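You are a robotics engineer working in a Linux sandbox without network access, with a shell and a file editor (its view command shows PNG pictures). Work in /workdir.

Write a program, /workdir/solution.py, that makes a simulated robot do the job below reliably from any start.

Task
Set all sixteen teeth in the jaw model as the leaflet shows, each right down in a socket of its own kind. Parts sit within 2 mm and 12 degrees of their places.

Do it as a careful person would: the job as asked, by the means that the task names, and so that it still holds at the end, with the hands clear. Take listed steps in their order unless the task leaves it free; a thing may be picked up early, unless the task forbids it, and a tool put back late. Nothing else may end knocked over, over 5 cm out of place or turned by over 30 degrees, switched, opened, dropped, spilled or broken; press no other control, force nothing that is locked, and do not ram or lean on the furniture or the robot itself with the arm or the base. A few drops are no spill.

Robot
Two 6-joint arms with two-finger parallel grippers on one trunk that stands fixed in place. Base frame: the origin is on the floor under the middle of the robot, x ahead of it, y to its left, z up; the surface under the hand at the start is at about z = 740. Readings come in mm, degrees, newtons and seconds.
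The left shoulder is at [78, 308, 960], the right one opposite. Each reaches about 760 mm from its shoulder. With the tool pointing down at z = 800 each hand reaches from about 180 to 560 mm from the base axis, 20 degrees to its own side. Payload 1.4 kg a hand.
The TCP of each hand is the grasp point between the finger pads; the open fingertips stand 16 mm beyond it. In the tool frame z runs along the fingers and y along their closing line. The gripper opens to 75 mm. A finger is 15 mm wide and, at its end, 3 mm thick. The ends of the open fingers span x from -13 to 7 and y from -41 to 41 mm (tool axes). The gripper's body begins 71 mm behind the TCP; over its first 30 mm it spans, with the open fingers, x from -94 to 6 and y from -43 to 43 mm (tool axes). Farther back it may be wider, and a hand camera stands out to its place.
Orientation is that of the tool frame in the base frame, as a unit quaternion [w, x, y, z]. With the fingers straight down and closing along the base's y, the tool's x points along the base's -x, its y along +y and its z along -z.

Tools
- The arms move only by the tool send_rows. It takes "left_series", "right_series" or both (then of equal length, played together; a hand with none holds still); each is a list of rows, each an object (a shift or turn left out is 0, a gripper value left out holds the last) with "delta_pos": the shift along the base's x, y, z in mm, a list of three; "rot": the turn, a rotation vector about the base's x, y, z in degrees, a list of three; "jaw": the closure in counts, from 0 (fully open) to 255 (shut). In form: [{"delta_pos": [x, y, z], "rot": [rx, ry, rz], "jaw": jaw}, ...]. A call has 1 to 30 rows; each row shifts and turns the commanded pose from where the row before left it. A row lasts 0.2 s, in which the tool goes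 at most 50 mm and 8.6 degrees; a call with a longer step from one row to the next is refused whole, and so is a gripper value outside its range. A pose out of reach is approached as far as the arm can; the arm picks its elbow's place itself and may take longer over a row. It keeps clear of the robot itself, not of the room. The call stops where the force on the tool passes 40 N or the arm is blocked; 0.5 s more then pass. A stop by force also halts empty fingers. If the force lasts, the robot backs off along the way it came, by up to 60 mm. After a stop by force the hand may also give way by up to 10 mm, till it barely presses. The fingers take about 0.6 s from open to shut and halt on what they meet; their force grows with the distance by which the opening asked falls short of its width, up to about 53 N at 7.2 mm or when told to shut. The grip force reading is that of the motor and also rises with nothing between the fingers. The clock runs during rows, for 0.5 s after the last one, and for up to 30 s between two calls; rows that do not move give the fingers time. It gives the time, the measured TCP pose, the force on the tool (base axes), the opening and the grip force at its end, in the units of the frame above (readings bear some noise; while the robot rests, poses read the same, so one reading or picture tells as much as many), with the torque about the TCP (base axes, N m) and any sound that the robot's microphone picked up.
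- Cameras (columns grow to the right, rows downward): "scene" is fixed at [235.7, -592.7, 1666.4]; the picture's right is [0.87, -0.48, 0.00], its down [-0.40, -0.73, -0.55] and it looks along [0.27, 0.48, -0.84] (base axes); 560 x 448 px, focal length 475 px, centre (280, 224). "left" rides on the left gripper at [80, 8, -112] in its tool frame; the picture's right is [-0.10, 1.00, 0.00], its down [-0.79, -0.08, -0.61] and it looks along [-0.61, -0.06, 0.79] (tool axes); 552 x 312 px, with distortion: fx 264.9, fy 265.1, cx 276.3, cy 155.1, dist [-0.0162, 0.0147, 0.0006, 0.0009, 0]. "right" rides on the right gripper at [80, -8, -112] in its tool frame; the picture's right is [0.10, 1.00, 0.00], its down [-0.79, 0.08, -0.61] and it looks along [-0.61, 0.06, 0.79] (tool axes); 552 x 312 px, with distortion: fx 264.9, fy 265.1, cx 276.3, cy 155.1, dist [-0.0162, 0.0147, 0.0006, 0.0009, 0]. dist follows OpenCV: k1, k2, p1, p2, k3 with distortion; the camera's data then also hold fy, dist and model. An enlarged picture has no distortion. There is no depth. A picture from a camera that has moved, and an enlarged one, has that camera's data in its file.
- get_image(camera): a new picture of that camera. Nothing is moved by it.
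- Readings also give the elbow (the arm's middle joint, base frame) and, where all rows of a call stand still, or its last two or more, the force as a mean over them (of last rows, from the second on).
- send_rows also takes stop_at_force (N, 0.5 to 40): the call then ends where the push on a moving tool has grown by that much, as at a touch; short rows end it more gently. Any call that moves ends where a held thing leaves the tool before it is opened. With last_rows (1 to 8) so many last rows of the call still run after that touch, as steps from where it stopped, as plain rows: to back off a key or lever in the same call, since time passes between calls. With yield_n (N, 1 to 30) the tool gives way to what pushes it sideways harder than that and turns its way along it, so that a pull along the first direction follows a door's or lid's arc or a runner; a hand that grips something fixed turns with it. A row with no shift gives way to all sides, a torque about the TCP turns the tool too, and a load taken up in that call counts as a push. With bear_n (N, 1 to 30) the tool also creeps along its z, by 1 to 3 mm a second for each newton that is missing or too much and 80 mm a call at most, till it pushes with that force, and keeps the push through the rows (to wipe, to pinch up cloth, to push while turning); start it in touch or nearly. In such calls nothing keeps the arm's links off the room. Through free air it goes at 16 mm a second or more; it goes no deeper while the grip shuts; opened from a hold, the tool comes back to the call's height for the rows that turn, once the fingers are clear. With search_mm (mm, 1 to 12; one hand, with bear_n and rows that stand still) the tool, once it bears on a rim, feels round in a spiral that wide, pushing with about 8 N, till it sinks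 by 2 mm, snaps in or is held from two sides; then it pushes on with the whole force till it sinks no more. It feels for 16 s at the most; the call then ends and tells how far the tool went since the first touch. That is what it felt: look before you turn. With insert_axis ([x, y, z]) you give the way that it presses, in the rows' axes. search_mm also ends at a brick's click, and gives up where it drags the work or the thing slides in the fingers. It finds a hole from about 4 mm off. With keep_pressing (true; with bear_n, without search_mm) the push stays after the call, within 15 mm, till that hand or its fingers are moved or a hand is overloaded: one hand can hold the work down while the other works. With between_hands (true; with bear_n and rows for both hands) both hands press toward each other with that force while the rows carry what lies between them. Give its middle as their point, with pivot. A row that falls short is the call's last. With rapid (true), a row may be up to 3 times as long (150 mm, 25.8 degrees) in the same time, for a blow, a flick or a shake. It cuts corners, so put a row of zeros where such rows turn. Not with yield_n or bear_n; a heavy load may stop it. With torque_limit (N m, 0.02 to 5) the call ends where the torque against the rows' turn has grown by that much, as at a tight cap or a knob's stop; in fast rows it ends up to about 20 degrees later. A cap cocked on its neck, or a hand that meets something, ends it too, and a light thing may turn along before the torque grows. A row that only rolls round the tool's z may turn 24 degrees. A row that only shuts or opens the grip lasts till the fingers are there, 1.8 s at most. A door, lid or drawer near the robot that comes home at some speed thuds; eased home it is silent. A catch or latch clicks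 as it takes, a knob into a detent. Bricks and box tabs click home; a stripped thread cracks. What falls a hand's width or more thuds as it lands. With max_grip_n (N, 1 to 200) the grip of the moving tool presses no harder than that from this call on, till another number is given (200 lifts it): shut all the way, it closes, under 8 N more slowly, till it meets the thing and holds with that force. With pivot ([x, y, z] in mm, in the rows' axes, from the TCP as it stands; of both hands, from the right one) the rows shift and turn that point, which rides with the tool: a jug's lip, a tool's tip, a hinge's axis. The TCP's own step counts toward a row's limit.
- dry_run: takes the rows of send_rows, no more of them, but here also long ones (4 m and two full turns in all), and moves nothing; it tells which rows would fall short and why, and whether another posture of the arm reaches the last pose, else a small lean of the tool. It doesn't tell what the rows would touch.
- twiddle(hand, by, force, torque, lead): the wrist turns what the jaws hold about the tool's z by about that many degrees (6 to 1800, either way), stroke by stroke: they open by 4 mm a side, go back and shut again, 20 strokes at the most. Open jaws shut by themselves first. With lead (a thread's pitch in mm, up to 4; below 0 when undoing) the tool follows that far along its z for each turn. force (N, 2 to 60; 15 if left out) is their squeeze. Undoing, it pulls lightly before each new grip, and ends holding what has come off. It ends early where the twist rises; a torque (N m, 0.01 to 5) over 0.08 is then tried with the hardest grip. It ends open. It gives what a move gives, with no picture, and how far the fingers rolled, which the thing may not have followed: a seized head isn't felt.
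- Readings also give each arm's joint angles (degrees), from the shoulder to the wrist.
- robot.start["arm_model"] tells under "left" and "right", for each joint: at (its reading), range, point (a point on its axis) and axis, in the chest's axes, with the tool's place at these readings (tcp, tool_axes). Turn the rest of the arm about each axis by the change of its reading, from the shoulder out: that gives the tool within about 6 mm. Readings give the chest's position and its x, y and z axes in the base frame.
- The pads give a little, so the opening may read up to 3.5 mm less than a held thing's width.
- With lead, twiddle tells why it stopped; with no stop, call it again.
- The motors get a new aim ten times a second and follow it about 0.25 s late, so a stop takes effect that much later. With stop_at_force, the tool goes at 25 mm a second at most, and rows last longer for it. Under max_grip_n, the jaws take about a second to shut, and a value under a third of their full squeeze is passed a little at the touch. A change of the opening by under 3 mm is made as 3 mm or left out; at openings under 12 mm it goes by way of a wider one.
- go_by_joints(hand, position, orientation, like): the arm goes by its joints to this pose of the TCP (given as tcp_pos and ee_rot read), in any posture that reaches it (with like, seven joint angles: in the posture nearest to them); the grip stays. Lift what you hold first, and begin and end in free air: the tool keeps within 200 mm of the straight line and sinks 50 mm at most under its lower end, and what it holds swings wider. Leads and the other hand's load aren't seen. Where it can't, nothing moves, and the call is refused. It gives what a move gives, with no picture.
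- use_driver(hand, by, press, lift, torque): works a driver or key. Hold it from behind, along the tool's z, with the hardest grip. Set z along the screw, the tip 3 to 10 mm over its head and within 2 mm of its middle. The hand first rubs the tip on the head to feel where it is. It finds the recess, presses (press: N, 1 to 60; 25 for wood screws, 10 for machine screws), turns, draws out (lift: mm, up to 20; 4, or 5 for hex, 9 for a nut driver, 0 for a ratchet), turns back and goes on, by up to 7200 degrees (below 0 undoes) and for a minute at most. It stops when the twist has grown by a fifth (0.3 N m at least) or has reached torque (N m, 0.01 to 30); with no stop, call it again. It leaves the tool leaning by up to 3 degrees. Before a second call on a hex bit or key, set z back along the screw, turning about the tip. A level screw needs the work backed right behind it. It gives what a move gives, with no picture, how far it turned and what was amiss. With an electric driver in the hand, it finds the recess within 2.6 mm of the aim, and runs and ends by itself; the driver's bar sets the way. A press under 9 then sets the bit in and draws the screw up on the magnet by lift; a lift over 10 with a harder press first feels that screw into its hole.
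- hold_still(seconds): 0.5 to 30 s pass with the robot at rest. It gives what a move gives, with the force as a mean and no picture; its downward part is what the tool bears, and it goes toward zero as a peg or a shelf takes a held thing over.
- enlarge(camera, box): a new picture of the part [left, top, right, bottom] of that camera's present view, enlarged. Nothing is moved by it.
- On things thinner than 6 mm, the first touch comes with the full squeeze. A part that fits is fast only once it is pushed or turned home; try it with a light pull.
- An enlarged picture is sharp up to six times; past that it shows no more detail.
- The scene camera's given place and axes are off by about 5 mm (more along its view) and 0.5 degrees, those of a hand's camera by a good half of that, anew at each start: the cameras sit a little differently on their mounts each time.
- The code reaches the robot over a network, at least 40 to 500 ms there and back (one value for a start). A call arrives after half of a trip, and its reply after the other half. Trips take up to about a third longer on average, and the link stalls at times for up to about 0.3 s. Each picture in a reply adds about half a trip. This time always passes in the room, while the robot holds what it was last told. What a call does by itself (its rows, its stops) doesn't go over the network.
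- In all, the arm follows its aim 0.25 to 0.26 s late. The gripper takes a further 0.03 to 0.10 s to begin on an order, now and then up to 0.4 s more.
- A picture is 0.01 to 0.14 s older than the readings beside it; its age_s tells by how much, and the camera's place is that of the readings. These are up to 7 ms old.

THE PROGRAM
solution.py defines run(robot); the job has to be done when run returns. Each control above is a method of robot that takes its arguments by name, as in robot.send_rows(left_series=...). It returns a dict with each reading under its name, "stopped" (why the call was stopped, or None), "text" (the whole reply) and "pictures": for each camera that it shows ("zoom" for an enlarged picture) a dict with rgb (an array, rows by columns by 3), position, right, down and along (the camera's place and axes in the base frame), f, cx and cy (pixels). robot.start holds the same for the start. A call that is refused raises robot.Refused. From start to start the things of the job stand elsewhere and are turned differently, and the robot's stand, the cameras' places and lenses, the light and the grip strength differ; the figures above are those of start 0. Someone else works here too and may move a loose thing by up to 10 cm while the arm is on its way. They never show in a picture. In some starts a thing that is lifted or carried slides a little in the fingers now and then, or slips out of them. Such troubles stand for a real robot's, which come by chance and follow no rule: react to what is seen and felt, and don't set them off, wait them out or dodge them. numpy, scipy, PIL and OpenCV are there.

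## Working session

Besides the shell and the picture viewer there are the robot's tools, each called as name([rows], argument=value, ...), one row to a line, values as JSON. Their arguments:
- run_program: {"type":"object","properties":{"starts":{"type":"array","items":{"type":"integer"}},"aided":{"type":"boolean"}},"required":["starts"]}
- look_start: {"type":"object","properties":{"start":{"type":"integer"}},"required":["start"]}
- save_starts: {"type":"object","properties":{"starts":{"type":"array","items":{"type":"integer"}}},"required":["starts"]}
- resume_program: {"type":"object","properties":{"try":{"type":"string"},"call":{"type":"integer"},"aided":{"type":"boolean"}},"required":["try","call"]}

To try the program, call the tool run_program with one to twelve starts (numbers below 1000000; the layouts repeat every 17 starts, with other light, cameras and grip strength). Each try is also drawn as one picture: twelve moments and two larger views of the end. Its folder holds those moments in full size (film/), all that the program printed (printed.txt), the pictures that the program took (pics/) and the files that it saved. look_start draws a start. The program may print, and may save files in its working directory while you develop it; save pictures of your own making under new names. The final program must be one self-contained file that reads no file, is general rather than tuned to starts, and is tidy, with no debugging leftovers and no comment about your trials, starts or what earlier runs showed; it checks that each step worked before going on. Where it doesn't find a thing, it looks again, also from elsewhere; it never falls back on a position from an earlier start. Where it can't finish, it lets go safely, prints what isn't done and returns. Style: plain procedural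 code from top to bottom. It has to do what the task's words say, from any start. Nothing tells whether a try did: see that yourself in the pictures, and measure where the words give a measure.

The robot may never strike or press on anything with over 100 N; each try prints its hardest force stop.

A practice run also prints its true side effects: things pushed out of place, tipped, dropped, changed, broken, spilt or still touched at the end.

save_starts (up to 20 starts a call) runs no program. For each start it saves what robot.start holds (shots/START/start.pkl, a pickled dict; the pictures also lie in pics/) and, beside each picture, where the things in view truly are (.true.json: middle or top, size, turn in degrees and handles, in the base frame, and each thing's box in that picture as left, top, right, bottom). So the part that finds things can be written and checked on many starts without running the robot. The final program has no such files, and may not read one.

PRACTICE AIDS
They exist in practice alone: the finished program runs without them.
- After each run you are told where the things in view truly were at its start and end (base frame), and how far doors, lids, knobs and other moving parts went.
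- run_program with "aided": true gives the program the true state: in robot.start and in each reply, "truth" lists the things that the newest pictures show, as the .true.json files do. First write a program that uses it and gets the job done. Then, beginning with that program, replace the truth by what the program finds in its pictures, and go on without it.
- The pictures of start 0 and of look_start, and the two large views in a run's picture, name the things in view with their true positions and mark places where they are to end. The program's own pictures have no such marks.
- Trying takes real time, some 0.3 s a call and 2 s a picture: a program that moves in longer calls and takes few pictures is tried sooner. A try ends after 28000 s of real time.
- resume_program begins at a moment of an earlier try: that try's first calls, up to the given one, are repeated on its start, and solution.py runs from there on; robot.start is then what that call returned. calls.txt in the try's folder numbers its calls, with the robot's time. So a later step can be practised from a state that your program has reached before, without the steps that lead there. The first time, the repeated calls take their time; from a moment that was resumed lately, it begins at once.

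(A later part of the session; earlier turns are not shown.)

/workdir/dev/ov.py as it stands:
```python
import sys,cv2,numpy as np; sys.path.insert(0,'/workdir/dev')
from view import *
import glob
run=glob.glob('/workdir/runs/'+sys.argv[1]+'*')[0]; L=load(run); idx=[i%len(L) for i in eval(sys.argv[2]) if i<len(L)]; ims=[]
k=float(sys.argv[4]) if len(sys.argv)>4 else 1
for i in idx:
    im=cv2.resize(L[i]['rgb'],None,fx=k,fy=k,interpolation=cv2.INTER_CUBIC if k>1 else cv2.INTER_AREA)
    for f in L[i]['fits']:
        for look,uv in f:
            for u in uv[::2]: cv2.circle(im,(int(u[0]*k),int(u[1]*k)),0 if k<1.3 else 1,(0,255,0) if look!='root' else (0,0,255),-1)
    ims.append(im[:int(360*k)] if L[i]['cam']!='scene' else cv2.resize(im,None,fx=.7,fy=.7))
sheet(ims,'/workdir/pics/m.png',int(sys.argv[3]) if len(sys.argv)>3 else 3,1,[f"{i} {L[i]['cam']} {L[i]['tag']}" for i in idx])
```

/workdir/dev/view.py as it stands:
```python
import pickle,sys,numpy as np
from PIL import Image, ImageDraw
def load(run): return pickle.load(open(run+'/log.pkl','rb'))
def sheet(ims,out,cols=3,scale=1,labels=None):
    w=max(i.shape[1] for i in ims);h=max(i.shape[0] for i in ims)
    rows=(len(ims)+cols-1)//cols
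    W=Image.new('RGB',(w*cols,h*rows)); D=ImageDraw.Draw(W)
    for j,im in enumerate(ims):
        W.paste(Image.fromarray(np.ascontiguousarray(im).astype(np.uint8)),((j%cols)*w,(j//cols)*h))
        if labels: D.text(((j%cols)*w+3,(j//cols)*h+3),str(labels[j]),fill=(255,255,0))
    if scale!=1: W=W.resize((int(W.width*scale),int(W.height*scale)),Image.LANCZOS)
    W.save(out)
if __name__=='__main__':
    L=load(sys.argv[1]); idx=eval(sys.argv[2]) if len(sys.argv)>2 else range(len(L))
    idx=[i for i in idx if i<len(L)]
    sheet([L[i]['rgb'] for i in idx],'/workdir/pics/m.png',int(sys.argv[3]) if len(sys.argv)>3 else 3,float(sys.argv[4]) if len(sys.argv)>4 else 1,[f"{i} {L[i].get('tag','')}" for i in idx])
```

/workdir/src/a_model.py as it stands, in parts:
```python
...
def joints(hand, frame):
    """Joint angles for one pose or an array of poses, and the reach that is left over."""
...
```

run_program(starts=[0,2,3,4,5,6,7,8], aided=true)

```text
start 0: the program ran to its end; ended at 120 s after 60 calls; force stops 0; side effects: none; picture: runs/011_start0/film.png
truly, at the start (base frame, mm): incisor tooth middle [396.0, -395.0, 776.0], turned -74.0 degrees; incisor tooth middle [567.0, 264.0, 776.0], turned -91.0 degrees; incisor tooth middle [632.0, 204.0, 776.0], turned -91.0 degrees; incisor tooth middle [443.0, -321.0, 776.0], turned -74.0 degrees; canine tooth middle [635.0, 320.0, 778.0], turned -91.0 degrees; canine tooth middle [413.0, -451.0, 778.0], turned -74.0 degrees; premolar tooth middle [566.0, 206.0, 774.0], turned -91.0 degrees; premolar tooth middle [363.0, -284.0, 774.0], turned -74.0 degrees; premolar tooth middle [460.0, -376.0, 774.0], turned -74.0 degrees; premolar tooth middle [630.0, 146.0, 774.0], turned -91.0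 degrees; molar tooth middle [569.0, 322.0, 773.0], turned -91.0 degrees; molar tooth middle [476.0, -432.0, 773.0], turned -74.0 degrees; molar tooth middle [380.0, -339.0, 773.0], turned -74.0 degrees; molar tooth middle [633.0, 262.0, 773.0], turned -91.0 degrees; wisdom tooth middle [427.0, -265.0, 772.0], turned -74.0 degrees; wisdom tooth middle [564.0, 148.0, 772.0], turned -91.0 degrees
truly, at the end (base frame, mm): incisor tooth middle [396.0, -395.0, 776.0], turned -73.0 degrees; incisor tooth middle [567.0, 264.0, 776.0], turned -91.0 degrees; incisor tooth middle [632.0, 204.0, 776.0], turned -91.0 degrees; incisor tooth middle [443.0, -321.0, 776.0], turned -73.0 degrees; canine tooth middle [635.0, 320.0, 778.0], turned -91.0 degrees; canine tooth middle [413.0, -451.0, 778.0], turned -73.0 degrees; premolar tooth middle [566.0, 206.0, 774.0], turned -91.0 degrees; premolar tooth middle [363.0, -284.0, 774.0], turned -73.0 degrees; premolar tooth middle [460.0, -376.0, 774.0], turned -73.0 degrees; premolar tooth middle [630.0, 146.0, 774.0], turned -91.0 degrees; molar tooth middle [569.0, 322.0, 773.0], turned -91.0 degrees; molar tooth middle [476.0, -432.0, 773.0], turned -73.0 degrees; molar tooth middle [380.0, -339.0, 773.0], turned -73.0 degrees; molar tooth middle [633.0, 262.0, 773.0], turned -91.0 degrees; wisdom tooth middle [652.0, -179.0, 798.0], turned -20.0 degrees; wisdom tooth middle [564.0, 148.0, 772.0], turned -91.0 degrees
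line 975, in pick
    return _pick(move)
  File "solution.py", line 875, in pick
    raise Trouble('the fingers did not close on the tooth')
<run_path>.Trouble: the fingers did not close on the tooth

start 2: the program ran to its end; ended at 118 s after 66 calls; force stops 0; side effects: none; picture: runs/011_start2/film.png
truly, at the start (base frame, mm): incisor tooth middle [474.0, -309.0, 776.0], turned -80.0 degrees; incisor tooth middle [503.0, 351.0, 776.0], turned -79.0 degrees; incisor tooth middle [579.0, 306.0, 776.0], turned -79.0 degrees; incisor tooth middle [528.0, -240.0, 776.0], turned -79.0 degrees; canine tooth middle [557.0, 420.0, 778.0], turned -79.0 degrees; canine tooth middle [484.0, -366.0, 778.0], turned -79.0 degrees; premolar tooth middle [514.0, 294.0, 774.0], turned -79.0 degrees; premolar tooth middle [453.0, -195.0, 774.0], turned -79.0 degrees; premolar tooth middle [539.0, -297.0, 774.0], turned -79.0 degrees; premolar tooth middle [589.0, 249.0, 774.0], turned -79.0 degrees; molar tooth middle [492.0, 408.0, 773.0], turned -79.0 degrees; molar tooth middle [549.0, -354.0, 773.0], turned -79.0 degrees; molar tooth middle [463.0, -252.0, 773.0], turned -79.0 degrees; molar tooth middle [568.0, 363.0, 773.0], turned -79.0 degrees; wisdom tooth middle [518.0, -183.0, 772.0], turned -79.0 degrees; wisdom tooth middle [524.0, 237.0, 772.0], turned -79.0 degrees
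truly, at the end (base frame, mm): incisor tooth middle [474.0, -309.0, 776.0], turned -80.0 degrees; incisor tooth middle [503.0, 351.0, 776.0], turned -79.0 degrees; incisor tooth middle [579.0, 306.0, 776.0], turned -79.0 degrees; incisor tooth middle [528.0, -240.0, 776.0], turned -79.0 degrees; canine tooth middle [557.0, 420.0, 778.0], turned -79.0 degrees; canine tooth middle [484.0, -366.0, 778.0], turned -79.0 degrees; premolar tooth middle [514.0, 294.0, 774.0], turned -79.0 degrees; premolar tooth middle [453.0, -195.0, 774.0], turned -79.0 degrees; premolar tooth middle [539.0, -297.0, 774.0], turned -79.0 degrees; premolar tooth middle [589.0, 249.0, 774.0], turned -79.0 degrees; molar tooth middle [492.0, 408.0, 773.0], turned -79.0 degrees; molar tooth middle [549.0, -354.0, 773.0], turned -79.0 degrees; molar tooth middle [463.0, -252.0, 773.0], turned -79.0 degrees; molar tooth middle [568.0, 363.0, 773.0], turned -79.0 degrees; wisdom tooth middle [518.0, -183.0, 772.0], turned -79.0 degrees; wisdom tooth middle [674.0, 137.0, 798.0], turned 17.0 degrees
line 975, in pick
    return _pick(move)
  File "solution.py", line 875, in pick
    raise Trouble('the fingers did not close on the tooth')
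<run_path>.Trouble: the fingers did not close on the tooth

start 3: the program ran to its end; ended at 64 s after 31 calls; force stops 0; side effects: jaw l8 is still touched; picture: runs/011_start3/film.png
truly, at the start (base frame, mm): incisor tooth middle [341.0, -401.0, 776.0], turned -116.0 degrees; incisor tooth middle [545.0, 179.0, 776.0], turned -72.0 degrees; incisor tooth middle [625.0, 143.0, 776.0], turned -72.0 degrees; incisor tooth middle [426.0, -378.0, 776.0], turned -116.0 degrees; canine tooth middle [590.0, 254.0, 778.0], turned -72.0 degrees; canine tooth middle [316.0, -453.0, 778.0], turned -116.0 degrees; premolar tooth middle [563.0, 123.0, 774.0], turned -72.0 degrees; premolar tooth middle [392.0, -297.0, 774.0], turned -116.0 degrees; premolar tooth middle [401.0, -430.0, 774.0], turned -116.0 degrees; premolar tooth middle [643.0, 88.0, 774.0], turned -72.0 degrees; molar tooth middle [527.0, 234.0, 773.0], turned -72.0 degrees; molar tooth middle [375.0, -482.0, 773.0], turned -116.0 degrees; molar tooth middle [367.0, -349.0, 773.0], turned -116.0 degrees; molar tooth middle [608.0, 199.0, 773.0], turned -72.0 degrees; wisdom tooth middle [452.0, -326.0, 772.0], turned -116.0 degrees; wisdom tooth middle [580.0, 68.0, 772.0], turned -72.0 degrees
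truly, at the end (base frame, mm): incisor tooth middle [341.0, -401.0, 776.0], turned -116.0 degrees; incisor tooth middle [545.0, 179.0, 776.0], turned -72.0 degrees; incisor tooth middle [625.0, 143.0, 776.0], turned -72.0 degrees; incisor tooth middle [426.0, -378.0, 776.0], turned -116.0 degrees; canine tooth middle [590.0, 254.0, 778.0], turned -72.0 degrees; canine tooth middle [316.0, -453.0, 778.0], turned -116.0 degrees; premolar tooth middle [563.0, 123.0, 774.0], turned -72.0 degrees; premolar tooth middle [392.0, -297.0, 774.0], turned -116.0 degrees; premolar tooth middle [401.0, -430.0, 774.0], turned -116.0 degrees; premolar tooth middle [643.0, 88.0, 774.0], turned -72.0 degrees; molar tooth middle [527.0, 234.0, 773.0], turned -72.0 degrees; molar tooth middle [375.0, -482.0, 773.0], turned -116.0 degrees; molar tooth middle [367.0, -349.0, 773.0], turned -116.0 degrees; molar tooth middle [608.0, 199.0, 773.0], turned -72.0 degrees; wisdom tooth middle [449.0, -324.0, 812.0], turned -116.0 degrees; wisdom tooth middle [580.0, 68.0, 772.0], turned -72.0 degrees
place(move.hand, move.target)
    ~~~~~^^^^^^^^^^^^^^^^^^^^^^^^
  File "solution.py", line 886, in place
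    raise Trouble('the socket is out of reach')
<run_path>.Trouble: the socket is out of reach

start 4: the program ran to its end; ended at 234 s after 159 calls; force stops 0; side effects: none; picture: runs/011_start4/film.png
truly, at the start (base frame, mm): incisor tooth middle [497.0, -406.0, 776.0], turned -85.0 degrees; incisor tooth middle [477.0, 252.0, 776.0], turned -92.0 degrees; incisor tooth middle [541.0, 192.0, 776.0], turned -92.0 degrees; incisor tooth middle [558.0, -342.0, 776.0], turned -85.0 degrees; canine tooth middle [544.0, 308.0, 778.0], turned -92.0 degrees; canine tooth middle [503.0, -464.0, 778.0], turned -85.0 degrees; premolar tooth middle [475.0, 194.0, 774.0], turned -92.0 degrees; premolar tooth middle [487.0, -291.0, 774.0], turned -85.0 degrees; premolar tooth middle [563.0, -400.0, 774.0], turned -85.0 degrees; premolar tooth middle [539.0, 134.0, 774.0], turned -92.0 degrees; molar tooth middle [478.0, 310.0, 773.0], turned -92.0 degrees; molar tooth middle [568.0, -458.0, 773.0], turned -85.0 degrees; molar tooth middle [492.0, -348.0, 773.0], turned -85.0 degrees; molar tooth middle [543.0, 250.0, 773.0], turned -92.0 degrees; wisdom tooth middle [553.0, -285.0, 772.0], turned -85.0 degrees; wisdom tooth middle [473.0, 136.0, 772.0], turned -92.0 degrees
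truly, at the end (base frame, mm): incisor tooth middle [497.0, -406.0, 776.0], turned -85.0 degrees; incisor tooth middle [477.0, 252.0, 776.0], turned -92.0 degrees; incisor tooth middle [541.0, 192.0, 776.0], turned -92.0 degrees; incisor tooth middle [558.0, -342.0, 776.0], turned -85.0 degrees; canine tooth middle [544.0, 308.0, 778.0], turned -92.0 degrees; canine tooth middle [503.0, -464.0, 778.0], turned -85.0 degrees; premolar tooth middle [475.0, 194.0, 774.0], turned -92.0 degrees; premolar tooth middle [487.0, -291.0, 774.0], turned -85.0 degrees; premolar tooth middle [563.0, -400.0, 774.0], turned -85.0 degrees; premolar tooth middle [539.0, 134.0, 774.0], turned -92.0 degrees; molar tooth middle [636.0, 16.0, 799.0], turned -174.0 degrees; molar tooth middle [617.0, -161.0, 799.0], turned -19.0 degrees; molar tooth middle [582.0, -148.0, 799.0], turned -22.0 degrees; molar tooth middle [542.0, 250.0, 773.0], turned -92.0 degrees; wisdom tooth middle [649.0, -172.0, 798.0], turned -16.0 degrees; wisdom tooth middle [669.0, 19.0, 798.0], turned -174.0 degrees
line 975, in pick
    return _pick(move)
  File "solution.py", line 875, in pick
    raise Trouble('the fingers did not close on the tooth')
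<run_path>.Trouble: the fingers did not close on the tooth

start 5: the program ran to its end; ended at 105 s after 59 calls; force stops 0; side effects: none; picture: runs/011_start5/film.png
truly, at the start (base frame, mm): incisor tooth middle [496.0, -308.0, 776.0], turned -81.0 degrees; incisor tooth middle [521.0, 378.0, 776.0], turned -63.0 degrees; incisor tooth middle [606.0, 355.0, 776.0], turned -63.0 degrees; incisor tooth middle [552.0, -241.0, 776.0], turned -81.0 degrees; canine tooth middle [554.0, 459.0, 778.0], turned -63.0 degrees; canine tooth middle [505.0, -365.0, 778.0], turned -81.0 degrees; premolar tooth middle [547.0, 326.0, 774.0], turned -63.0 degrees; premolar tooth middle [478.0, -194.0, 774.0], turned -81.0 degrees; premolar tooth middle [561.0, -298.0, 774.0], turned -81.0 degrees; premolar tooth middle [632.0, 303.0, 774.0], turned -63.0 degrees; molar tooth middle [495.0, 429.0, 773.0], turned -63.0 degrees; molar tooth middle [570.0, -355.0, 773.0], turned -81.0 degrees; molar tooth middle [487.0, -251.0, 773.0], turned -81.0 degrees; molar tooth middle [580.0, 407.0, 773.0], turned -63.0 degrees; wisdom tooth middle [543.0, -183.0, 772.0], turned -81.0 degrees; wisdom tooth middle [573.0, 274.0, 772.0], turned -63.0 degrees
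truly, at the end (base frame, mm): incisor tooth middle [496.0, -308.0, 776.0], turned -81.0 degrees; incisor tooth middle [521.0, 377.0, 776.0], turned -63.0 degrees; incisor tooth middle [606.0, 355.0, 776.0], turned -63.0 degrees; incisor tooth middle [552.0, -241.0, 776.0], turned -81.0 degrees; canine tooth middle [554.0, 459.0, 778.0], turned -63.0 degrees; canine tooth middle [505.0, -365.0, 778.0], turned -81.0 degrees; premolar tooth middle [547.0, 326.0, 774.0], turned -63.0 degrees; premolar tooth middle [478.0, -194.0, 774.0], turned -81.0 degrees; premolar tooth middle [561.0, -298.0, 774.0], turned -81.0 degrees; premolar tooth middle [632.0, 303.0, 774.0], turned -63.0 degrees; molar tooth middle [495.0, 429.0, 773.0], turned -63.0 degrees; molar tooth middle [570.0, -355.0, 773.0], turned -81.0 degrees; molar tooth middle [487.0, -251.0, 773.0], turned -81.0 degrees; molar tooth middle [580.0, 407.0, 773.0], turned -63.0 degrees; wisdom tooth middle [543.0, -183.0, 772.0], turned -81.0 degrees; wisdom tooth middle [652.0, 148.0, 798.0], turned 14.0 degrees
   track(hand, hole.body, CLOSE)
    ~~~~~^^^^^^^^^^^^^^^^^^^^^^^^
  File "solution.py", line 837, in track
    raise Trouble('lost sight of the ' + body)
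<run_path>.Trouble: lost sight of the tray 2

start 6: the program ran to its end; ended at 111 s after 59 calls; force stops 0; side effects: none; picture: runs/011_start6/film.png
truly, at the start (base frame, mm): incisor tooth middle [436.0, 394.0, 776.0], turned -113.0 degrees; incisor tooth middle [473.0, 314.0, 776.0], turned -113.0 degrees; incisor tooth middle [551.0, -197.0, 776.0], turned -90.0 degrees; canine tooth middle [520.0, 421.0, 778.0], turned -113.0 degrees; canine tooth middle [485.0, -313.0, 778.0], turned -90.0 degrees; premolar tooth middle [413.0, 341.0, 774.0], turned -113.0 degrees; premolar tooth middle [485.0, -139.0, 774.0], turned -90.0 degrees; premolar tooth middle [551.0, -255.0, 774.0], turned -90.0 degrees; premolar tooth middle [450.0, 261.0, 774.0], turned -113.0 degrees; molar tooth middle [459.0, 447.0, 773.0], turned -113.0 degrees; molar tooth middle [551.0, -313.0, 773.0], turned -90.0 degrees; molar tooth middle [485.0, -197.0, 773.0], turned -90.0 degrees; molar tooth middle [496.0, 368.0, 773.0], turned -113.0 degrees; wisdom tooth middle [551.0, -139.0, 772.0], turned -90.0 degrees; wisdom tooth middle [390.0, 287.0, 772.0], turned -113.0 degrees; yellow filler cap middle [290.0, 703.0, 748.0], turned 5.0 degrees
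truly, at the end (base frame, mm): incisor tooth middle [485.0, -255.0, 776.0], turned -90.0 degrees; incisor tooth middle [436.0, 394.0, 776.0], turned -113.0 degrees; incisor tooth middle [473.0, 314.0, 776.0], turned -113.0 degrees; incisor tooth middle [551.0, -197.0, 776.0], turned -90.0 degrees; canine tooth middle [519.0, 421.0, 778.0], turned -113.0 degrees; canine tooth middle [485.0, -313.0, 778.0], turned -90.0 degrees; premolar tooth middle [413.0, 341.0, 774.0], turned -113.0 degrees; premolar tooth middle [485.0, -139.0, 774.0], turned -90.0 degrees; premolar tooth middle [551.0, -255.0, 774.0], turned -90.0 degrees; premolar tooth middle [450.0, 261.0, 774.0], turned -113.0 degrees; molar tooth middle [459.0, 447.0, 773.0], turned -113.0 degrees; molar tooth middle [551.0, -313.0, 773.0], turned -90.0 degrees; molar tooth middle [485.0, -197.0, 773.0], turned -90.0 degrees; molar tooth middle [496.0, 368.0, 773.0], turned -113.0 degrees; wisdom tooth middle [551.0, -139.0, 772.0], turned -90.0 degrees; wisdom tooth middle [658.0, 168.0, 798.0], turned -162.0 degrees
line 975, in pick
    return _pick(move)
  File "solution.py", line 875, in pick
    raise Trouble('the fingers did not close on the tooth')
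<run_path>.Trouble: the fingers did not close on the tooth

start 7: the program ran to its end; ended at 281 s after 171 calls; force stops 0; side effects: none; picture: runs/011_start7/film.png
truly, at the start (base frame, mm): incisor tooth middle [438.0, -206.0, 776.0], turned -88.0 degrees; incisor tooth middle [424.0, 443.0, 776.0], turned -41.0 degrees; incisor tooth middle [511.0, 454.0, 776.0], turned -41.0 degrees; incisor tooth middle [503.0, -146.0, 776.0], turned -88.0 degrees; canine tooth middle [424.0, 531.0, 778.0], turned -41.0 degrees; canine tooth middle [440.0, -264.0, 778.0], turned -88.0 degrees; premolar tooth middle [467.0, 404.0, 774.0], turned -41.0 degrees; premolar tooth middle [435.0, -90.0, 774.0], turned -88.0 degrees; premolar tooth middle [504.0, -204.0, 774.0], turned -88.0 degrees; premolar tooth middle [555.0, 416.0, 774.0], turned -41.0 degrees; molar tooth middle [380.0, 481.0, 773.0], turned -41.0 degrees; molar tooth middle [506.0, -262.0, 773.0], turned -88.0 degrees; molar tooth middle [437.0, -148.0, 773.0], turned -88.0 degrees; molar tooth middle [467.0, 492.0, 773.0], turned -41.0 degrees; wisdom tooth middle [501.0, -88.0, 772.0], turned -88.0 degrees; wisdom tooth middle [511.0, 366.0, 772.0], turned -41.0 degrees
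truly, at the end (base frame, mm): incisor tooth middle [438.0, -206.0, 776.0], turned -88.0 degrees; incisor tooth middle [424.0, 443.0, 776.0], turned -41.0 degrees; incisor tooth middle [511.0, 454.0, 776.0], turned -41.0 degrees; incisor tooth middle [502.0, -146.0, 776.0], turned -88.0 degrees; canine tooth middle [424.0, 531.0, 778.0], turned -41.0 degrees; canine tooth middle [440.0, -264.0, 778.0], turned -88.0 degrees; premolar tooth middle [467.0, 404.0, 774.0], turned -41.0 degrees; premolar tooth middle [435.0, -90.0, 774.0], turned -88.0 degrees; premolar tooth middle [504.0, -204.0, 774.0], turned -88.0 degrees; premolar tooth middle [555.0, 416.0, 774.0], turned -41.0 degrees; molar tooth middle [546.0, 221.0, 799.0], turned 29.0 degrees; molar tooth middle [506.0, -262.0, 773.0], turned -88.0 degrees; molar tooth middle [620.0, 65.0, 799.0], turned -1.0 degrees; molar tooth middle [579.0, 238.0, 799.0], turned 26.0 degrees; wisdom tooth middle [653.0, 66.0, 798.0], turned 1.0 degrees; wisdom tooth middle [609.0, 252.0, 798.0], turned 26.0 degrees
line 975, in pick
    return _pick(move)
  File "solution.py", line 875, in pick
    raise Trouble('the fingers did not close on the tooth')
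<run_path>.Trouble: the fingers did not close on the tooth

start 8: the program ran to its end; ended at 54 s after 24 calls; force stops 0; side effects: none; picture: runs/011_start8/film.png
truly, at the start (base frame, mm): incisor tooth middle [323.0, -346.0, 776.0], turned -101.0 degrees; incisor tooth middle [458.0, 281.0, 776.0], turned -102.0 degrees; incisor tooth middle [510.0, 210.0, 776.0], turned -102.0 degrees; incisor tooth middle [398.0, -301.0, 776.0], turned -101.0 degrees; canine tooth middle [534.0, 324.0, 778.0], turned -102.0 degrees; canine tooth middle [312.0, -403.0, 778.0], turned -101.0 degrees; premolar tooth middle [445.0, 224.0, 774.0], turned -102.0 degrees; premolar tooth middle [344.0, -232.0, 774.0], turned -101.0 degrees; premolar tooth middle [388.0, -358.0, 774.0], turned -101.0 degrees; premolar tooth middle [498.0, 153.0, 774.0], turned -102.0 degrees; molar tooth middle [470.0, 337.0, 773.0], turned -102.0 degrees; molar tooth middle [377.0, -415.0, 773.0], turned -101.0 degrees; molar tooth middle [334.0, -289.0, 773.0], turned -101.0 degrees; molar tooth middle [522.0, 267.0, 773.0], turned -102.0 degrees; wisdom tooth middle [409.0, -244.0, 772.0], turned -101.0 degrees; wisdom tooth middle [433.0, 167.0, 772.0], turned -102.0 degrees
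truly, at the end (base frame, mm): incisor tooth middle [323.0, -346.0, 776.0], turned -101.0 degrees; incisor tooth middle [458.0, 281.0, 776.0], turned -102.0 degrees; incisor tooth middle [510.0, 210.0, 776.0], turned -102.0 degrees; incisor tooth middle [398.0, -301.0, 776.0], turned -101.0 degrees; canine tooth middle [534.0, 324.0, 778.0], turned -102.0 degrees; canine tooth middle [312.0, -403.0, 778.0], turned -101.0 degrees; premolar tooth middle [445.0, 224.0, 774.0], turned -102.0 degrees; premolar tooth middle [344.0, -232.0, 774.0], turned -101.0 degrees; premolar tooth middle [388.0, -358.0, 774.0], turned -101.0 degrees; premolar tooth middle [498.0, 153.0, 774.0], turned -102.0 degrees; molar tooth middle [470.0, 337.0, 773.0], turned -102.0 degrees; molar tooth middle [377.0, -415.0, 773.0], turned -101.0 degrees; molar tooth middle [334.0, -289.0, 773.0], turned -101.0 degrees; molar tooth middle [522.0, 267.0, 773.0], turned -102.0 degrees; wisdom tooth middle [409.0, -244.0, 772.0], turned -101.0 degrees; wisdom tooth middle [433.0, 167.0, 772.0], turned -102.0 degrees

    track(hand, hole.body, WIDE)
    ~~~~~^^^^^^^^^^^^^^^^^^^^^^^
  File "solution.py", line 837, in track
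    raise Trouble('lost sight of the ' + body)
<run_path>.Trouble: lost sight of the tray 2
```

```bash
cd /workdir; for s in 0 2 3 4 5 6 7 8; do echo "== $s"; python3 - <<E
import re
T=open('runs/011_start$s/trace.txt').read().split('Traceback')[0].split('PICK')[-1]
print(re.sub(r' +',' ',T)[:1100])
import pickle
M=pickle.load(open('runs/011_start$s/mov.pkl','rb'))
E
done
```

```text
== 0
 call 44 t 90.6 left tray 2#27:wis -> jaw#7:wis [ 0 48 -5] cost 4.7 seat [560.55 151.3 775.88] -> [676.43 12.07 802.1 ]
 TEXT ['left hand out of reach, approached as far as the arm can: row 15 (row 15: joint 4 at its end (1 is at the shoulder); short by 23.0 mm and 6.0 degrees)']
 pic 17 track share 0.79/229 att 0 tray 2 moved [ 1.27 -3.11 -1.69]
 steer [ 146.67 -301.93 -130.82] -> [ 140.66 -189.76 -98.66] rot [-18.97 -29.17 -53.45] F [-0.5, -0.7, 1.7] gap 37.0 t 106.7
 pic 18 track share 0.79/551 att 0 tray 2 moved [-0.22 0.6 0.56]
 steer [ 141.09 -189.7 -100.26] -> [ 144.48 -182.7 -96.56] rot [-19.05 -29.89 -52.37] F [-0.4, 0.3, 0.5] gap 37.0 t 108.4
 steer [ 144.48 -182.7 -96.56] -> [ 143.96 -180.82 -96.84] rot [-18.66 -29.83 -52.08] F [0.8, 1.3, -0.1] gap 37.0 t 109.5
 steer [ 143.96 -180.82 -96.84] -> [ 144.76 -178.86 -95.29] rot [-18.75 -30.01 -51.85] F [0.3, 0.3, 0.8] gap 37.0 t 110.6
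 steer [ 144.76 -178.86 -95.29] -> [ 144.75 -178.91 -95.23] rot [-18.75 -30. -51.84] F [1.0, 0.8, -0.4] gap 37.0 t 111.6
 steer [ 144.75 -178.91 -118.23] -> [ 145.86 -177.71 -99.05] rot [-18.63 -
== 2
 call 50 t 92.7 right tray 2#28:wis -> jaw#15:wis [ 0 48 5] cost 3.7 seat [ 520.83 -186.11 775.95] -> [693.77 -56.18 801.99]
 TEXT ['right hand out of reach, approached as far as the arm can: row 10 (row 10: joint 4 at its end (1 is at the shoulder); short by 8.0 mm and 4.0 degrees)']
 pic 18 track share 0.84/312 att 0 tray 2 moved [-2.22 -4.24 -0.87]
 steer [ 252.77 313.61 -179.04] -> [ 258.99 203.94 -148.73] rot [ 32.05 -49.07 100.77] F [1.1, -0.4, 1.1] gap 37.0 t 106.6
 pic 19 track share 0.80/322 att 0 tray 2 moved [-0.07 -0.22 0.11]
 steer [ 258.67 204.31 -150.45] -> [ 260.44 199.27 -147.26] rot [ 31.83 -49.53 99.94] F [-1.4, 0.4, -1.3] gap 37.0 t 107.9
 steer [ 260.44 199.27 -147.26] -> [ 261.03 197.41 -147.2 ] rot [ 32.01 -49.75 99.43] F [0.3, -1.6, 0.0] gap 37.0 t 108.8
 steer [ 261.03 197.41 -147.2 ] -> [ 261.04 196.43 -146.52] rot [ 32.05 -49.72 99.32] F [1.8, -1.3, 1.3] gap 37.0 t 109.8
 steer [ 261.04 196.43 -146.52] -> [ 261.43 195.94 -146.08] rot [ 32.06 -49.88 99.24] F [1.0, -0.5, 0.8] gap 37.0 t 110.7
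 steer [ 261.43 195.94 -169.08] -> [ 261.77 194.07 -148.56] rot [ 3
== 3
 call 21 t 45.9 right tray 2#28:wis -> jaw#7:wis [ 0 45 0] cost 2.5 seat [ 434. -337.42 776.12] -> [658.14 -74.09 801.92]
 pic 11 track share 0.80/571 att 0 tray 2 moved [-1.06 1.45 1.16]
 steer [ 37.57 70.93 -28.72] -> [-0.18 2.06 -0.89] rot [-0.13 0.18 0.14] F [-0.9, 0.1, 0.8] gap 37.0 t 56.7
 pic 12 track share 0.82/178 att 0 tray 2 moved [0.21 0.7 0.23]
 steer [ 0.26 1.61 -2.57] -> [-1.28 0.51 -0.42] rot [-0.16 0.22 0.07] F [1.5, -2.5, -0.2] gap 37.0 t 58.4
 steer [ -1.28 0.51 -23.42] -> [-0.05 -0.6 -0.18] rot [-0.2 0.08 0.01] F [-0.6, 1.1, 1.3] gap 37.0 t 59.6
 steer [ 0. 0. 44.] -> [ 2.03 -1.28 4.54] rot [-0.28 -0.93 -0.14] F [0.3, 0.2, -2.0] gap 25.7 t 63.3
 pic 13 see_held share 0.74/101 att held moved [-0.59 0.21 0.81] x [-0.48 0.14 0.86 1.42 2.47 0.15]
 PLACE cost [inf] at [0. 0. 0.] rot [0. 0. 0.] gap 25.7

== 4
 call 143 t 211.9 left tray 1#21:mol -> jaw#5:mol [ 0 42 0] cost 1.2 seat [537.4 254.43 775.95] -> [597.42 15.21 802.06]
 TEXT ['left hand out of reach, approached as far as the arm can: row 11 (row 11: joint 4 at its end (1 is at the shoulder); short by 19.0 mm and 7.0 degrees)']
 pic 42 track share 0.84/322 att 0 tray 1 moved [-0.84 -3.07 -3.57]
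 steer [ 213.08 -262.4 -156.05] -> [ 213.84 -179.01 -123.23] rot [-15.64 -35.52 -77.78] F [1.7, 0.2, 0.5] gap 40.9 t 224.6
 pic 43 track share 0.83/477 att 0 tray 1 moved [-0.12 0.07 -0.28]
 steer [ 213.91 -179.1 -125.23] -> [ 213.47 -172.98 -122.22] rot [-15.55 -35.64 -76.59] F [1.0, 0.1, -0.1] gap 40.9 t 225.5
 steer [ 213.47 -172.98 -122.22] -> [ 214.27 -171.45 -120.97] rot [-15.35 -35.91 -76.18] F [-1.4, -1.6, -0.2] gap 40.9 t 226.3
 steer [ 214.27 -171.45 -120.97] -> [ 213.87 -170.52 -120.32] rot [-15.47 -35.83 -76.12] F [0.3, 0.1, 0.4] gap 40.9 t 227.1
 steer [ 213.87 -170.52 -120.32] -> [ 214.45 -169.5 -120.62] rot [-15.41 -35.86 -75.96] F [0.3, 0.6, 0.3] gap 40.9 t 227.8
 steer [ 214.45 -169.5 -143.62] -> [ 214.26 -169.02 -123.74] r
== 5
 call 52 t 90.1 right tray 2#28:wis -> jaw#15:wis [ 0 48 10] cost 4.4 seat [ 544.16 -171.49 775.99] -> [663.8 -30.41 802. ]
 TEXT ['right hand out of reach, approached as far as the arm can: row 13 (row 13: joint 4 at its end (1 is at the shoulder); short by 20.0 mm and 2.0 degrees)']
 pic 18 track share 0.88/306 att 0 tray 2 moved [-0.19 -3.49 -2.29]
 steer [ 196.54 225.89 -140.2 ] -> [ 159.53 308.5 -111.91] rot [-25.1 -25. -6.46] F [0.0, 0.6, 0.7] gap 37.0 t 105.2

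== 6
 call 43 t 86.1 right tray 1#20:wis -> jaw#15:wis [ 0 48 5] cost 4.4 seat [ 545.49 -135.71 776.08] -> [672.05 -22.06 802.01]
 TEXT ['right hand out of reach, approached as far as the arm can: row 13 (row 13: joint 4 at its end (1 is at the shoulder); short by 10.0 mm and 3.0 degrees)']
 pic 17 track share 0.86/340 att 0 tray 1 moved [-1.16 -0.46 1.6 ]
 steer [ 154.21 328.84 -140.18] -> [ 161.43 216.55 -109.48] rot [ 20.89 -32.03 61.77] F [-0.3, -0.8, 1.5] gap 37.0 t 100.3
 pic 18 track share 0.86/576 att 0 tray 1 moved [ 0.13 0.29 -0.8 ]
 steer [ 161.84 216.71 -111.92] -> [ 160.87 210.09 -107.29] rot [ 20.32 -31.6 60.77] F [-3.2, 1.8, -1.0] gap 37.0 t 101.7
 steer [ 160.87 210.09 -107.29] -> [ 160.99 207.6 -105.19] rot [ 20.41 -31.68 60.75] F [2.5, -1.9, 1.2] gap 37.0 t 102.5
 steer [ 160.99 207.6 -105.19] -> [ 163.4 205.72 -105.69] rot [ 20.45 -32.19 60.24] F [1.5, -1.2, 0.3] gap 37.0 t 103.5
 steer [ 163.4 205.72 -105.69] -> [ 164.56 205.29 -105.28] rot [ 20.36 -32.46 60.16] F [4.2, -2.9, 1.0] gap 37.0 t 104.3
 steer [ 164.56 205.29 -128.28] -> [ 165.52 205.37 -107.02] rot [ 20.47 
== 7
 call 155 t 252.2 right tray 1#23:mol -> jaw#13:mol [ 0 48 0] cost 1.6 seat [ 500.93 -270.64 775.72] -> [582.17 59.05 802.5 ]
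 TEXT ['right hand out of reach, approached as far as the arm can: row 22 (row 22: joint 4 at its end (1 is at the shoulder); short by 21.0 mm and 6.0 degrees)']
 pic 44 track share 0.76/316 att 0 tray 1 moved [-1.15 -1.98 0.6 ]
 steer [ 60.69 165.78 -74.27] -> [ 65.72 63.56 -45.23] rot [ 8.41 -16.08 22.4 ] F [-1.9, 0.3, 0.1] gap 41.0 t 268.4
 pic 45 track share 0.80/669 att 0 tray 1 moved [ 0.47 0.77 -0.09]
 steer [ 66.05 63.24 -47.25] -> [ 64.4 58.82 -43.71] rot [ 8.08 -16. 21.67] F [-0.2, 0.5, 1.0] gap 41.0 t 270.0
 steer [ 64.4 58.82 -43.71] -> [ 63.57 56.36 -42.49] rot [ 7.88 -15.68 21.17] F [-3.7, 1.0, -0.4] gap 41.0 t 271.0
 steer [ 63.57 56.36 -42.49] -> [ 63.57 56.26 -42.29] rot [ 7.88 -15.68 21.17] F [0.5, -0.4, 0.7] gap 41.0 t 272.0
 steer [ 63.57 56.26 -42.29] -> [ 65.24 54.55 -41.54] rot [ 7.53 -16.42 21.2 ] F [4.8, -1.8, 0.8] gap 41.0 t 273.1
 steer [ 65.24 54.55 -64.54] -> [ 65.83 54.26 -42.6 ] rot [ 7.55 -16.23 21.18] F [0.0, 0.0, 0.7] gap 41.0
== 8
 call 21 t 45.9 right tray 2#27:wis -> jaw#15:wis [ 0 36 0] cost 0.8 seat [421.43 53.83 776.01] -> [ 637.9 -192.46 801.92]
```

```bash
cd /workdir && head -14 runs/011_start8/trace.txt | cut -c1-150; python3 dev/ov.py 011_start8 "[0,1,4,6,9,11]" 3 1; grep -h "att [0-9]" runs/011_start*/trace.txt | grep survey | awk '{print $5,$7,$8,$9}' | tr '\n' ';'
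```

```text
   pic 2 measure_camera share 0.97/70 att  tool moved [-2.01 -2.96 -2.47]
   pic 1 survey share 1.00/371 att 0 jaw moved [-3.68 11.62 -3.62]
   pic 3 survey share 1.00/441 att 0 jaw moved [1.23 0.63 0.65]
   pic 5 measure_camera share 1.00/70 att  tool moved [-0.01 -0.01 -0.11]
   pic 4 survey share 1.00/293 att 0 tray 1 moved [ 4.03 -3.79 -0.52]
   pic 4 survey share 0.91/599 att  tray 1 moved [0.1  0.24 0.35]
   pic 7 measure_camera share 0.96/69 att  tool moved [-1.61  0.1  -1.11]
   pic 6 survey share 1.00/391 att 0 jaw moved [-14.72  -1.87  -9.63]
   pic 8 survey share 1.00/427 att 0 jaw moved [ 1.13  1.06 -0.73]
   pic 10 measure_camera share 0.97/69 att  tool moved [ 0.02  0.01 -0.07]
   pic 9 survey share 0.41/236 att 39 tray 2 moved [-60.78  -8.12   2.72]
   pic 9 survey share 0.24/507 att  tray 2 moved [ 0.97  0.04 -0.32]
PICK call 21 t 45.9 right tray 2#27:wis -> jaw#15:wis [ 0 36  0] cost 0.8 seat [421.43  53.83 776.01] -> [ 637.9  -192.46  801.92]
Traceback (most recent call last):
0.97/351 2 jaw moved;0.82/438 39 jaw moved;0.93/292 0 tray 2;1.00/400 0 jaw moved;0.98/444 4 jaw moved;1.00/266 0 tray 1;1.00/389 0 jaw moved;1.00/459 0 jaw moved;1.00/274 0 tray 1;1.00/364 4 jaw moved;1.00/456 0 jaw moved;1.00/291 1 tray 2;0.99/369 9 jaw moved;0.99/461 0 jaw moved;0.97/253 0 tray 1;1.00/355 0 jaw moved;1.00/413 0 jaw moved;1.00/276 0 tray 2;1.00/358 0 jaw moved;1.00/407 0 jaw moved;1.00/279 0 tray 1;1.00/391 0 jaw moved;0.99/439 0 jaw moved;1.00/287 0 tray 2;1.00/370 0 jaw moved;0.99/415 0 jaw moved;0.94/274 0 tray 1;1.00/406 3 jaw moved;1.00/453 0 jaw moved;1.00/301 0 tray 2;0.37/380 39 jaw moved;0.28/439 39 jaw moved;0.97/250 0 tray 2;1.00/360 0 jaw moved;1.00/437 0 jaw moved;0.99/286 0 tray 1;1.00/379 0 jaw moved;1.00/454 0 jaw moved;1.00/245 0 tray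 2;1.00/347 0 jaw moved;1.00/429 0 jaw moved;1.00/268 0 tray 1;1.00/371 0 jaw moved;1.00/441 0 jaw moved;1.00/293 0 tray 1;1.00/391 0 jaw moved;1.00/427 0 jaw moved;0.41/236 39 tray 2;
```

View /workdir/pics/m.png

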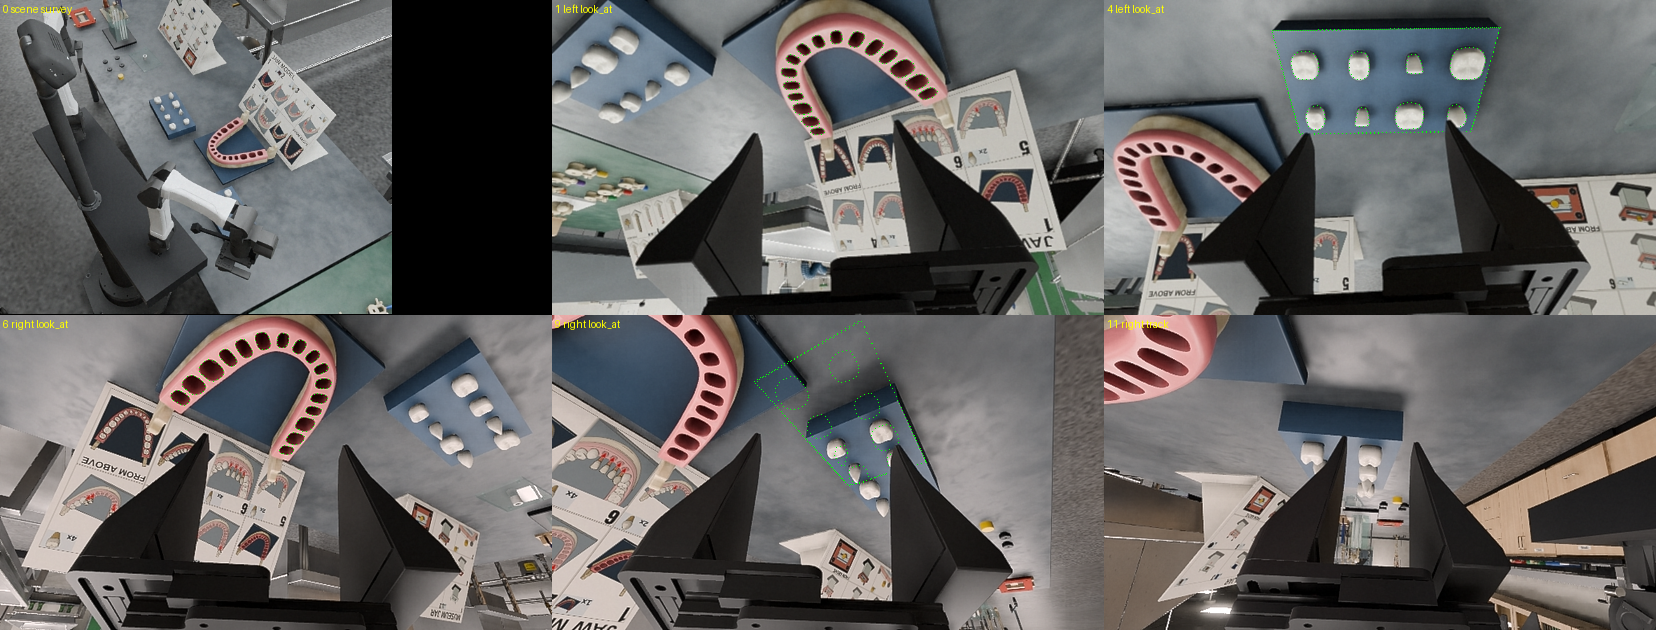

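```bash
cd /workdir && grep -l "0.37/380" runs/011_start*/trace.txt; head -12 runs/011_start6/trace.txt | cut -c1-150; grep END runs/011_start*/trace.txt | sed 's/.*left joints/left joints/' | sed "s/'//g"; python3 dev/ov.py 011_start6 "[1,3,4]" 3 1; python3 -c "
import pickle; st=pickle.load(open('shots/0/start.pkl','rb')); m=st['arm_model']['left']; print(m if not isinstance(m,dict) else m.keys()); print([j['range'] for j in m['joints']])"
```

```text
runs/011_start6/trace.txt
   pic 2 measure_camera share 0.94/70 att  tool moved [ 4.03  1.67 -3.8 ]
   pic 1 survey share 0.37/380 att 39 jaw moved [12.31 -4.41  3.61]
   pic 3 survey share 0.28/439 att 39 jaw moved [-0.59 -0.74  0.79]
   pic 5 measure_camera share 1.00/70 att  tool moved [ 0.04  0.02 -0.12]
   pic 4 survey share 0.97/250 att 0 tray 2 moved [11.27  1.76 -0.72]
   pic 4 survey share 0.92/548 att  tray 2 moved [0.09 0.13 0.48]
   pic 7 measure_camera share 0.87/69 att  tool moved [-2.95 -0.84 -0.25]
   pic 6 survey share 1.00/360 att 0 jaw moved [4.3  2.   2.16]
   pic 8 survey share 1.00/437 att 0 jaw moved [ 0.2  -0.32  0.12]
   pic 10 measure_camera share 0.94/69 att  tool moved [ 0.   -0.02 -0.01]
   pic 9 survey share 0.99/286 att 0 tray 1 moved [ 9.39 -5.    0.49]
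   pic 9 survey share 0.96/597 att  tray 1 moved [-0.07  0.08  0.53]
left joints: [-0.2, 0.4, 0.2, 2.2, -0.4, -3.2], left base: [7.8, 3.9, -0.3, 0.2, -0.1, -0.0], left camera: [-0.1, -0.9, -6.3, 0.0, 0.1, 0.1], right joints: [0.8, -0.2, 1.5, -1.9, 2.3, -0.1], right base: [0.2, -0.2, 2.1, -0.1, -0.3, 0.1], right camera: [-2.6, -3.4, 8.9, 0.3, 0.1, 0.0]}
left joints: [0.5, 0.2, 0.2, 0.6, 1.5, 3.9], left base: [5.9, 0.3, 1.6, -0.1, 0.1, -0.1], left camera: [-1.1, -0.1, -0.6, 0.3, -0.1, -0.0], right joints: [-0.4, 0.4, -0.3, 2.5, -0.9, -2.7], right base: [14.2, -2.4, -1.1, -0.1, -0.1, 0.0], right camera: [0.2, -4.0, 0.2, 0.1, -0.1, -0.1]}
left joints: [0.0, 0.6, -0.1, 2.3, 0.3, 1.0], left base: [0.4, -7.2, -0.6, 0.2, -0.1, -0.0], left camera: [0.9, 0.4, 0.9, 0.0, 0.1, 0.1], right joints: [-0.6, 0.2, 0.4, -2.2, 1.1, -0.4], right base: [-16.4, -2.8, 1.9, 0.1, -0.3, -0.1], right camera: [-4.3, 0.6, -0.4, 0.2, -0.0, 0.2]}
left joints: [-0.8, 0.7, 0.9, -2.6, -0.9, 1.7], left base: [-1.2, 5.9, 2.5, 0.2, -0.6, 0.0], left camera: [0.0, -1.1, -2.3, 0.4, -0.0, 0.1], right joints: [0.2, 0.8, -0.1, -1.3, -0.8, 1.9], right base: [-2.1, -0.9, 3.2, 0.0, -0.3, 0.0], right camera: [0.8, -2.2, 4.8, 0.5, -0.1, 0.3]}
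left joints: [-1.0, 0.5, 1.0, -1.8, 0.4, 1.5], left base: [2.0, 3.1, 3.4, 0.0, -0.4, 0.1], left camera: [1.5, -2.4, 0.3, 0.1, -0.2, -0.3], right joints: [0.5, -0.3, 0.5, -3.4, 0.5, -1.2], right base: [-3.6, 4.8, -0.3, -0.3, -0.3, 0.0], right camera: [-2.6, -2.0, 9.7, 0.1, 0.0, -0.0]}
left joints: [-0.9, -0.0, 0.7, 0.8, -2.2, 1.3], left base: [3.1, 3.7, -0.5, 0.0, -0.1, 0.0], left camera: [-1.4, 1.0, 5.8, 0.1, 0.0, -0.1], right joints: [0.6, 0.2, 0.1, 0.1, 0.8, -2.4], right base: [-0.9, 0.7, 1.3, 0.0, -0.0, 0.0], right camera: [1.0, -1.7, -1.6, 0.3, 0.1, -0.0]}
left joints: [-0.7, 1.9, -1.2, 3.8, -3.2, 2.6], left base: [19.9, 2.8, 0.7, 0.0, -0.6, -0.0], left camera: [2.7, -0.3, -4.9, -0.0, 0.1, 0.0], right joints: [-0.6, 0.2, -0.2, 1.0, 0.1, 0.8], right base: [-0.9, -5.4, -0.6, -0.1, -0.0, -0.0], right camera: [-2.8, -1.5, -0.9, 0.2, 0.0, 0.1]}
left joints: [-0.2, 0.3, -0.1, -1.3, -1.0, 2.0], left base: [2.4, -4.3, 1.5, 0.1, 0.0, -0.0], left camera: [2.6, -3.0, 0.6, 0.2, 0.0, 0.3], right joints: [-0.4, -0.1, 0.3, -2.6, 0.7, 2.1], right base: [-2.0, -6.8, 1.6, 0.1, -0.1, -0.0], right camera: [0.1, -1.8, -0.1, 0.1, -0.0, 0.1]}
dict_keys(['at', 'range', 'point', 'axis', 'slides', 'tcp', 'tool_axes'])Traceback (most recent call last):
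  File "<string>", line 2, in <module>
    import pickle; st=pickle.load(open('shots/0/start.pkl','rb')); m=st['arm_model']['left']; print(m if not isinstance(m,dict) else m.keys()); print([j['range'] for j in m['joints']])
                                                                                                                                                                           ~^^^^^^^^^^
KeyError: 'joints'
```

View /workdir/pics/m.png

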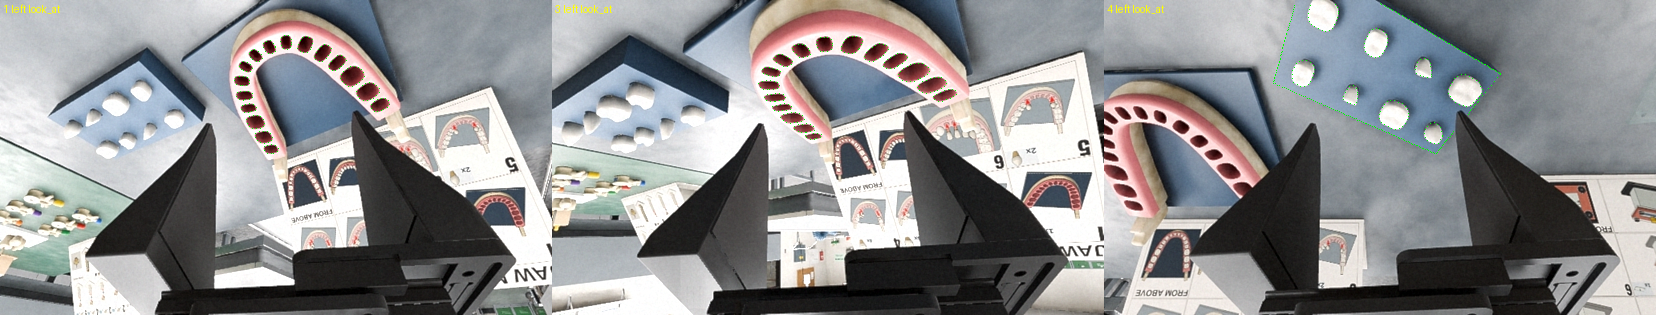

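```bash
cd /workdir && python3 -c "
import pickle; st=pickle.load(open('shots/0/start.pkl','rb'))
for h in ('left','right'): m=st['arm_model'][h]; print(m['range'],m['at'])"; cat > dev/t12.py <<'E'
exec(open('/workdir/dev/off.py').read())
M=pickle.load(open('/workdir/runs/011_start0/mov.pkl','rb'))
for k,(t,d,act) in enumerate(M):
    if 90<t<112:
        c,r,ja,F=d[act]; print(t,act,joints(act,c)[0].round(1),joints(act,r)[0].round(1),ja)
E
python3 dev/t12.py; grep -h TEXT runs/01[01]*/trace.txt | cut -c1-200 | sort | uniq -c
```

```text
[[-148.0, 173.0], [-88.0, 118.0], [0.0, 0.0], [2.0, 175.0], [-88.0, 88.0], [2.0, 178.0], [-118.0, 118.0]] [-24.56, 5.48, 0.0, 101.2, 73.03, 90.65, -24.54]
[[-148.0, 173.0], [-88.0, 118.0], [0.0, 0.0], [2.0, 175.0], [-88.0, 88.0], [2.0, 178.0], [-118.0, 118.0]] [23.32, 3.12, 0.0, 93.16, 83.75, 89.83, 23.53]
90.6 right [ 14.6  65.8  33.9  49.6 109.3  28.9] [ 14.7  65.8  34.3  49.3 109.3  28.7] [14.7, 65.9, 0.0, 33.9, 49.6, 109.4, 28.7]
92.8 right [ 14.6  65.8  33.9  49.6 109.3  28.9] [ 14.7  65.8  34.1  49.4 109.3  28.7] [14.7, 65.9, 0.0, 33.9, 49.6, 109.4, 28.7]
98.9 left [-61.    0.3  97.5  82.2  90.   -1. ] [-61.1   0.2  98.1  81.9  90.3  -1.1] [-61.1, 0.1, 0.0, 98.2, 81.9, 90.2, -1.2]
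102.7 left [  -5.9   73.1   23.7   96.3   43.9 -103.6] [-30.1  38.8  59.9  87.1  64.2 -58.1] [-30.1, 38.8, 0.0, 60.1, 87.0, 64.3, -58.1]
106.7 left [  6.8  70.2  36.7  74.9  41.  -87.8] [-15.4  28.8  83.2  68.7  62.2 -43.6] [-15.4, 28.8, 0.0, 83.2, 68.7, 62.2, -43.7]
108.4 left [  7.3  70.6  36.5  74.9  40.5 -88.2] [-14.6  28.7  84.5  68.3  61.9 -43.6] [-14.6, 28.7, 0.0, 84.4, 68.3, 62.0, -43.6]
109.5 left [  7.6  70.9  36.3  75.2  40.2 -88.4] [-14.5  28.7  84.5  68.3  61.5 -43.7] [-14.4, 28.7, 0.0, 84.4, 68.3, 61.5, -43.7]
110.6 left [  7.7  71.   36.2  75.3  40.1 -88.5] [-14.2  28.7  84.9  68.1  61.5 -43.7] [-14.2, 28.7, 0.0, 84.8, 68.1, 61.5, -43.7]
111.6 left [  7.7  71.   36.1  75.3  40.1 -88.5] [-14.2  28.7  84.9  68.   61.5 -43.7] [-14.2, 28.7, 0.0, 84.8, 68.1, 61.5, -43.7]
      1    TEXT ['left hand out of reach, approached as far as the arm can: row 11 (row 11: joint 4 at its end (1 is at the shoulder); short by 19.0 mm and 7.0 degrees)']
      1    TEXT ['left hand out of reach, approached as far as the arm can: row 15 (row 15: joint 4 at its end (1 is at the shoulder); short by 23.0 mm and 6.0 degrees)']
      1    TEXT ['left hand out of reach, approached as far as the arm can: row 29 (row 29: joint 4, 6 at its end (1 is at the shoulder); short by 4.0 mm and 1.0 degrees)']
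      1    TEXT ['right hand out of reach, approached as far as the arm can: row 10 (row 10: joint 4 at its end (1 is at the shoulder); short by 8.0 mm and 4.0 degrees)']
      1    TEXT ['right hand out of reach, approached as far as the arm can: row 13 (row 13: joint 4 at its end (1 is at the shoulder); short by 10.0 mm and 3.0 degrees)']
      1    TEXT ['right hand out of reach, approached as far as the arm can: row 13 (row 13: joint 4 at its end (1 is at the shoulder); short by 20.0 mm and 2.0 degrees)']
      1    TEXT ['right hand out of reach, approached as far as the arm can: row 22 (row 22: joint 4 at its end (1 is at the shoulder); short by 21.0 mm and 6.0 degrees)']
      1    TEXT time: 704.2 left_tcp_pos: [518.2, 106.5, 928.5] left_ee_rot: [-0.015, -0.622, 0.782, -0.03] left_wrist_force: [-6.5, 2.5, -1.7] left_ft_torque: [0.02, -0.04, -0.06] left_finger_gap: 16.8 left_
      1    TEXT time: 768.6 left_tcp_pos: [540.1, 328.7, 971.6] left_ee_rot: [0.122, -0.199, 0.972, 0.04] left_wrist_force: [-4.9, -0.6, -1.7] left_ft_torque: [-0.02, -0.07, 0.01] left_finger_gap: 22.4 left_g
```

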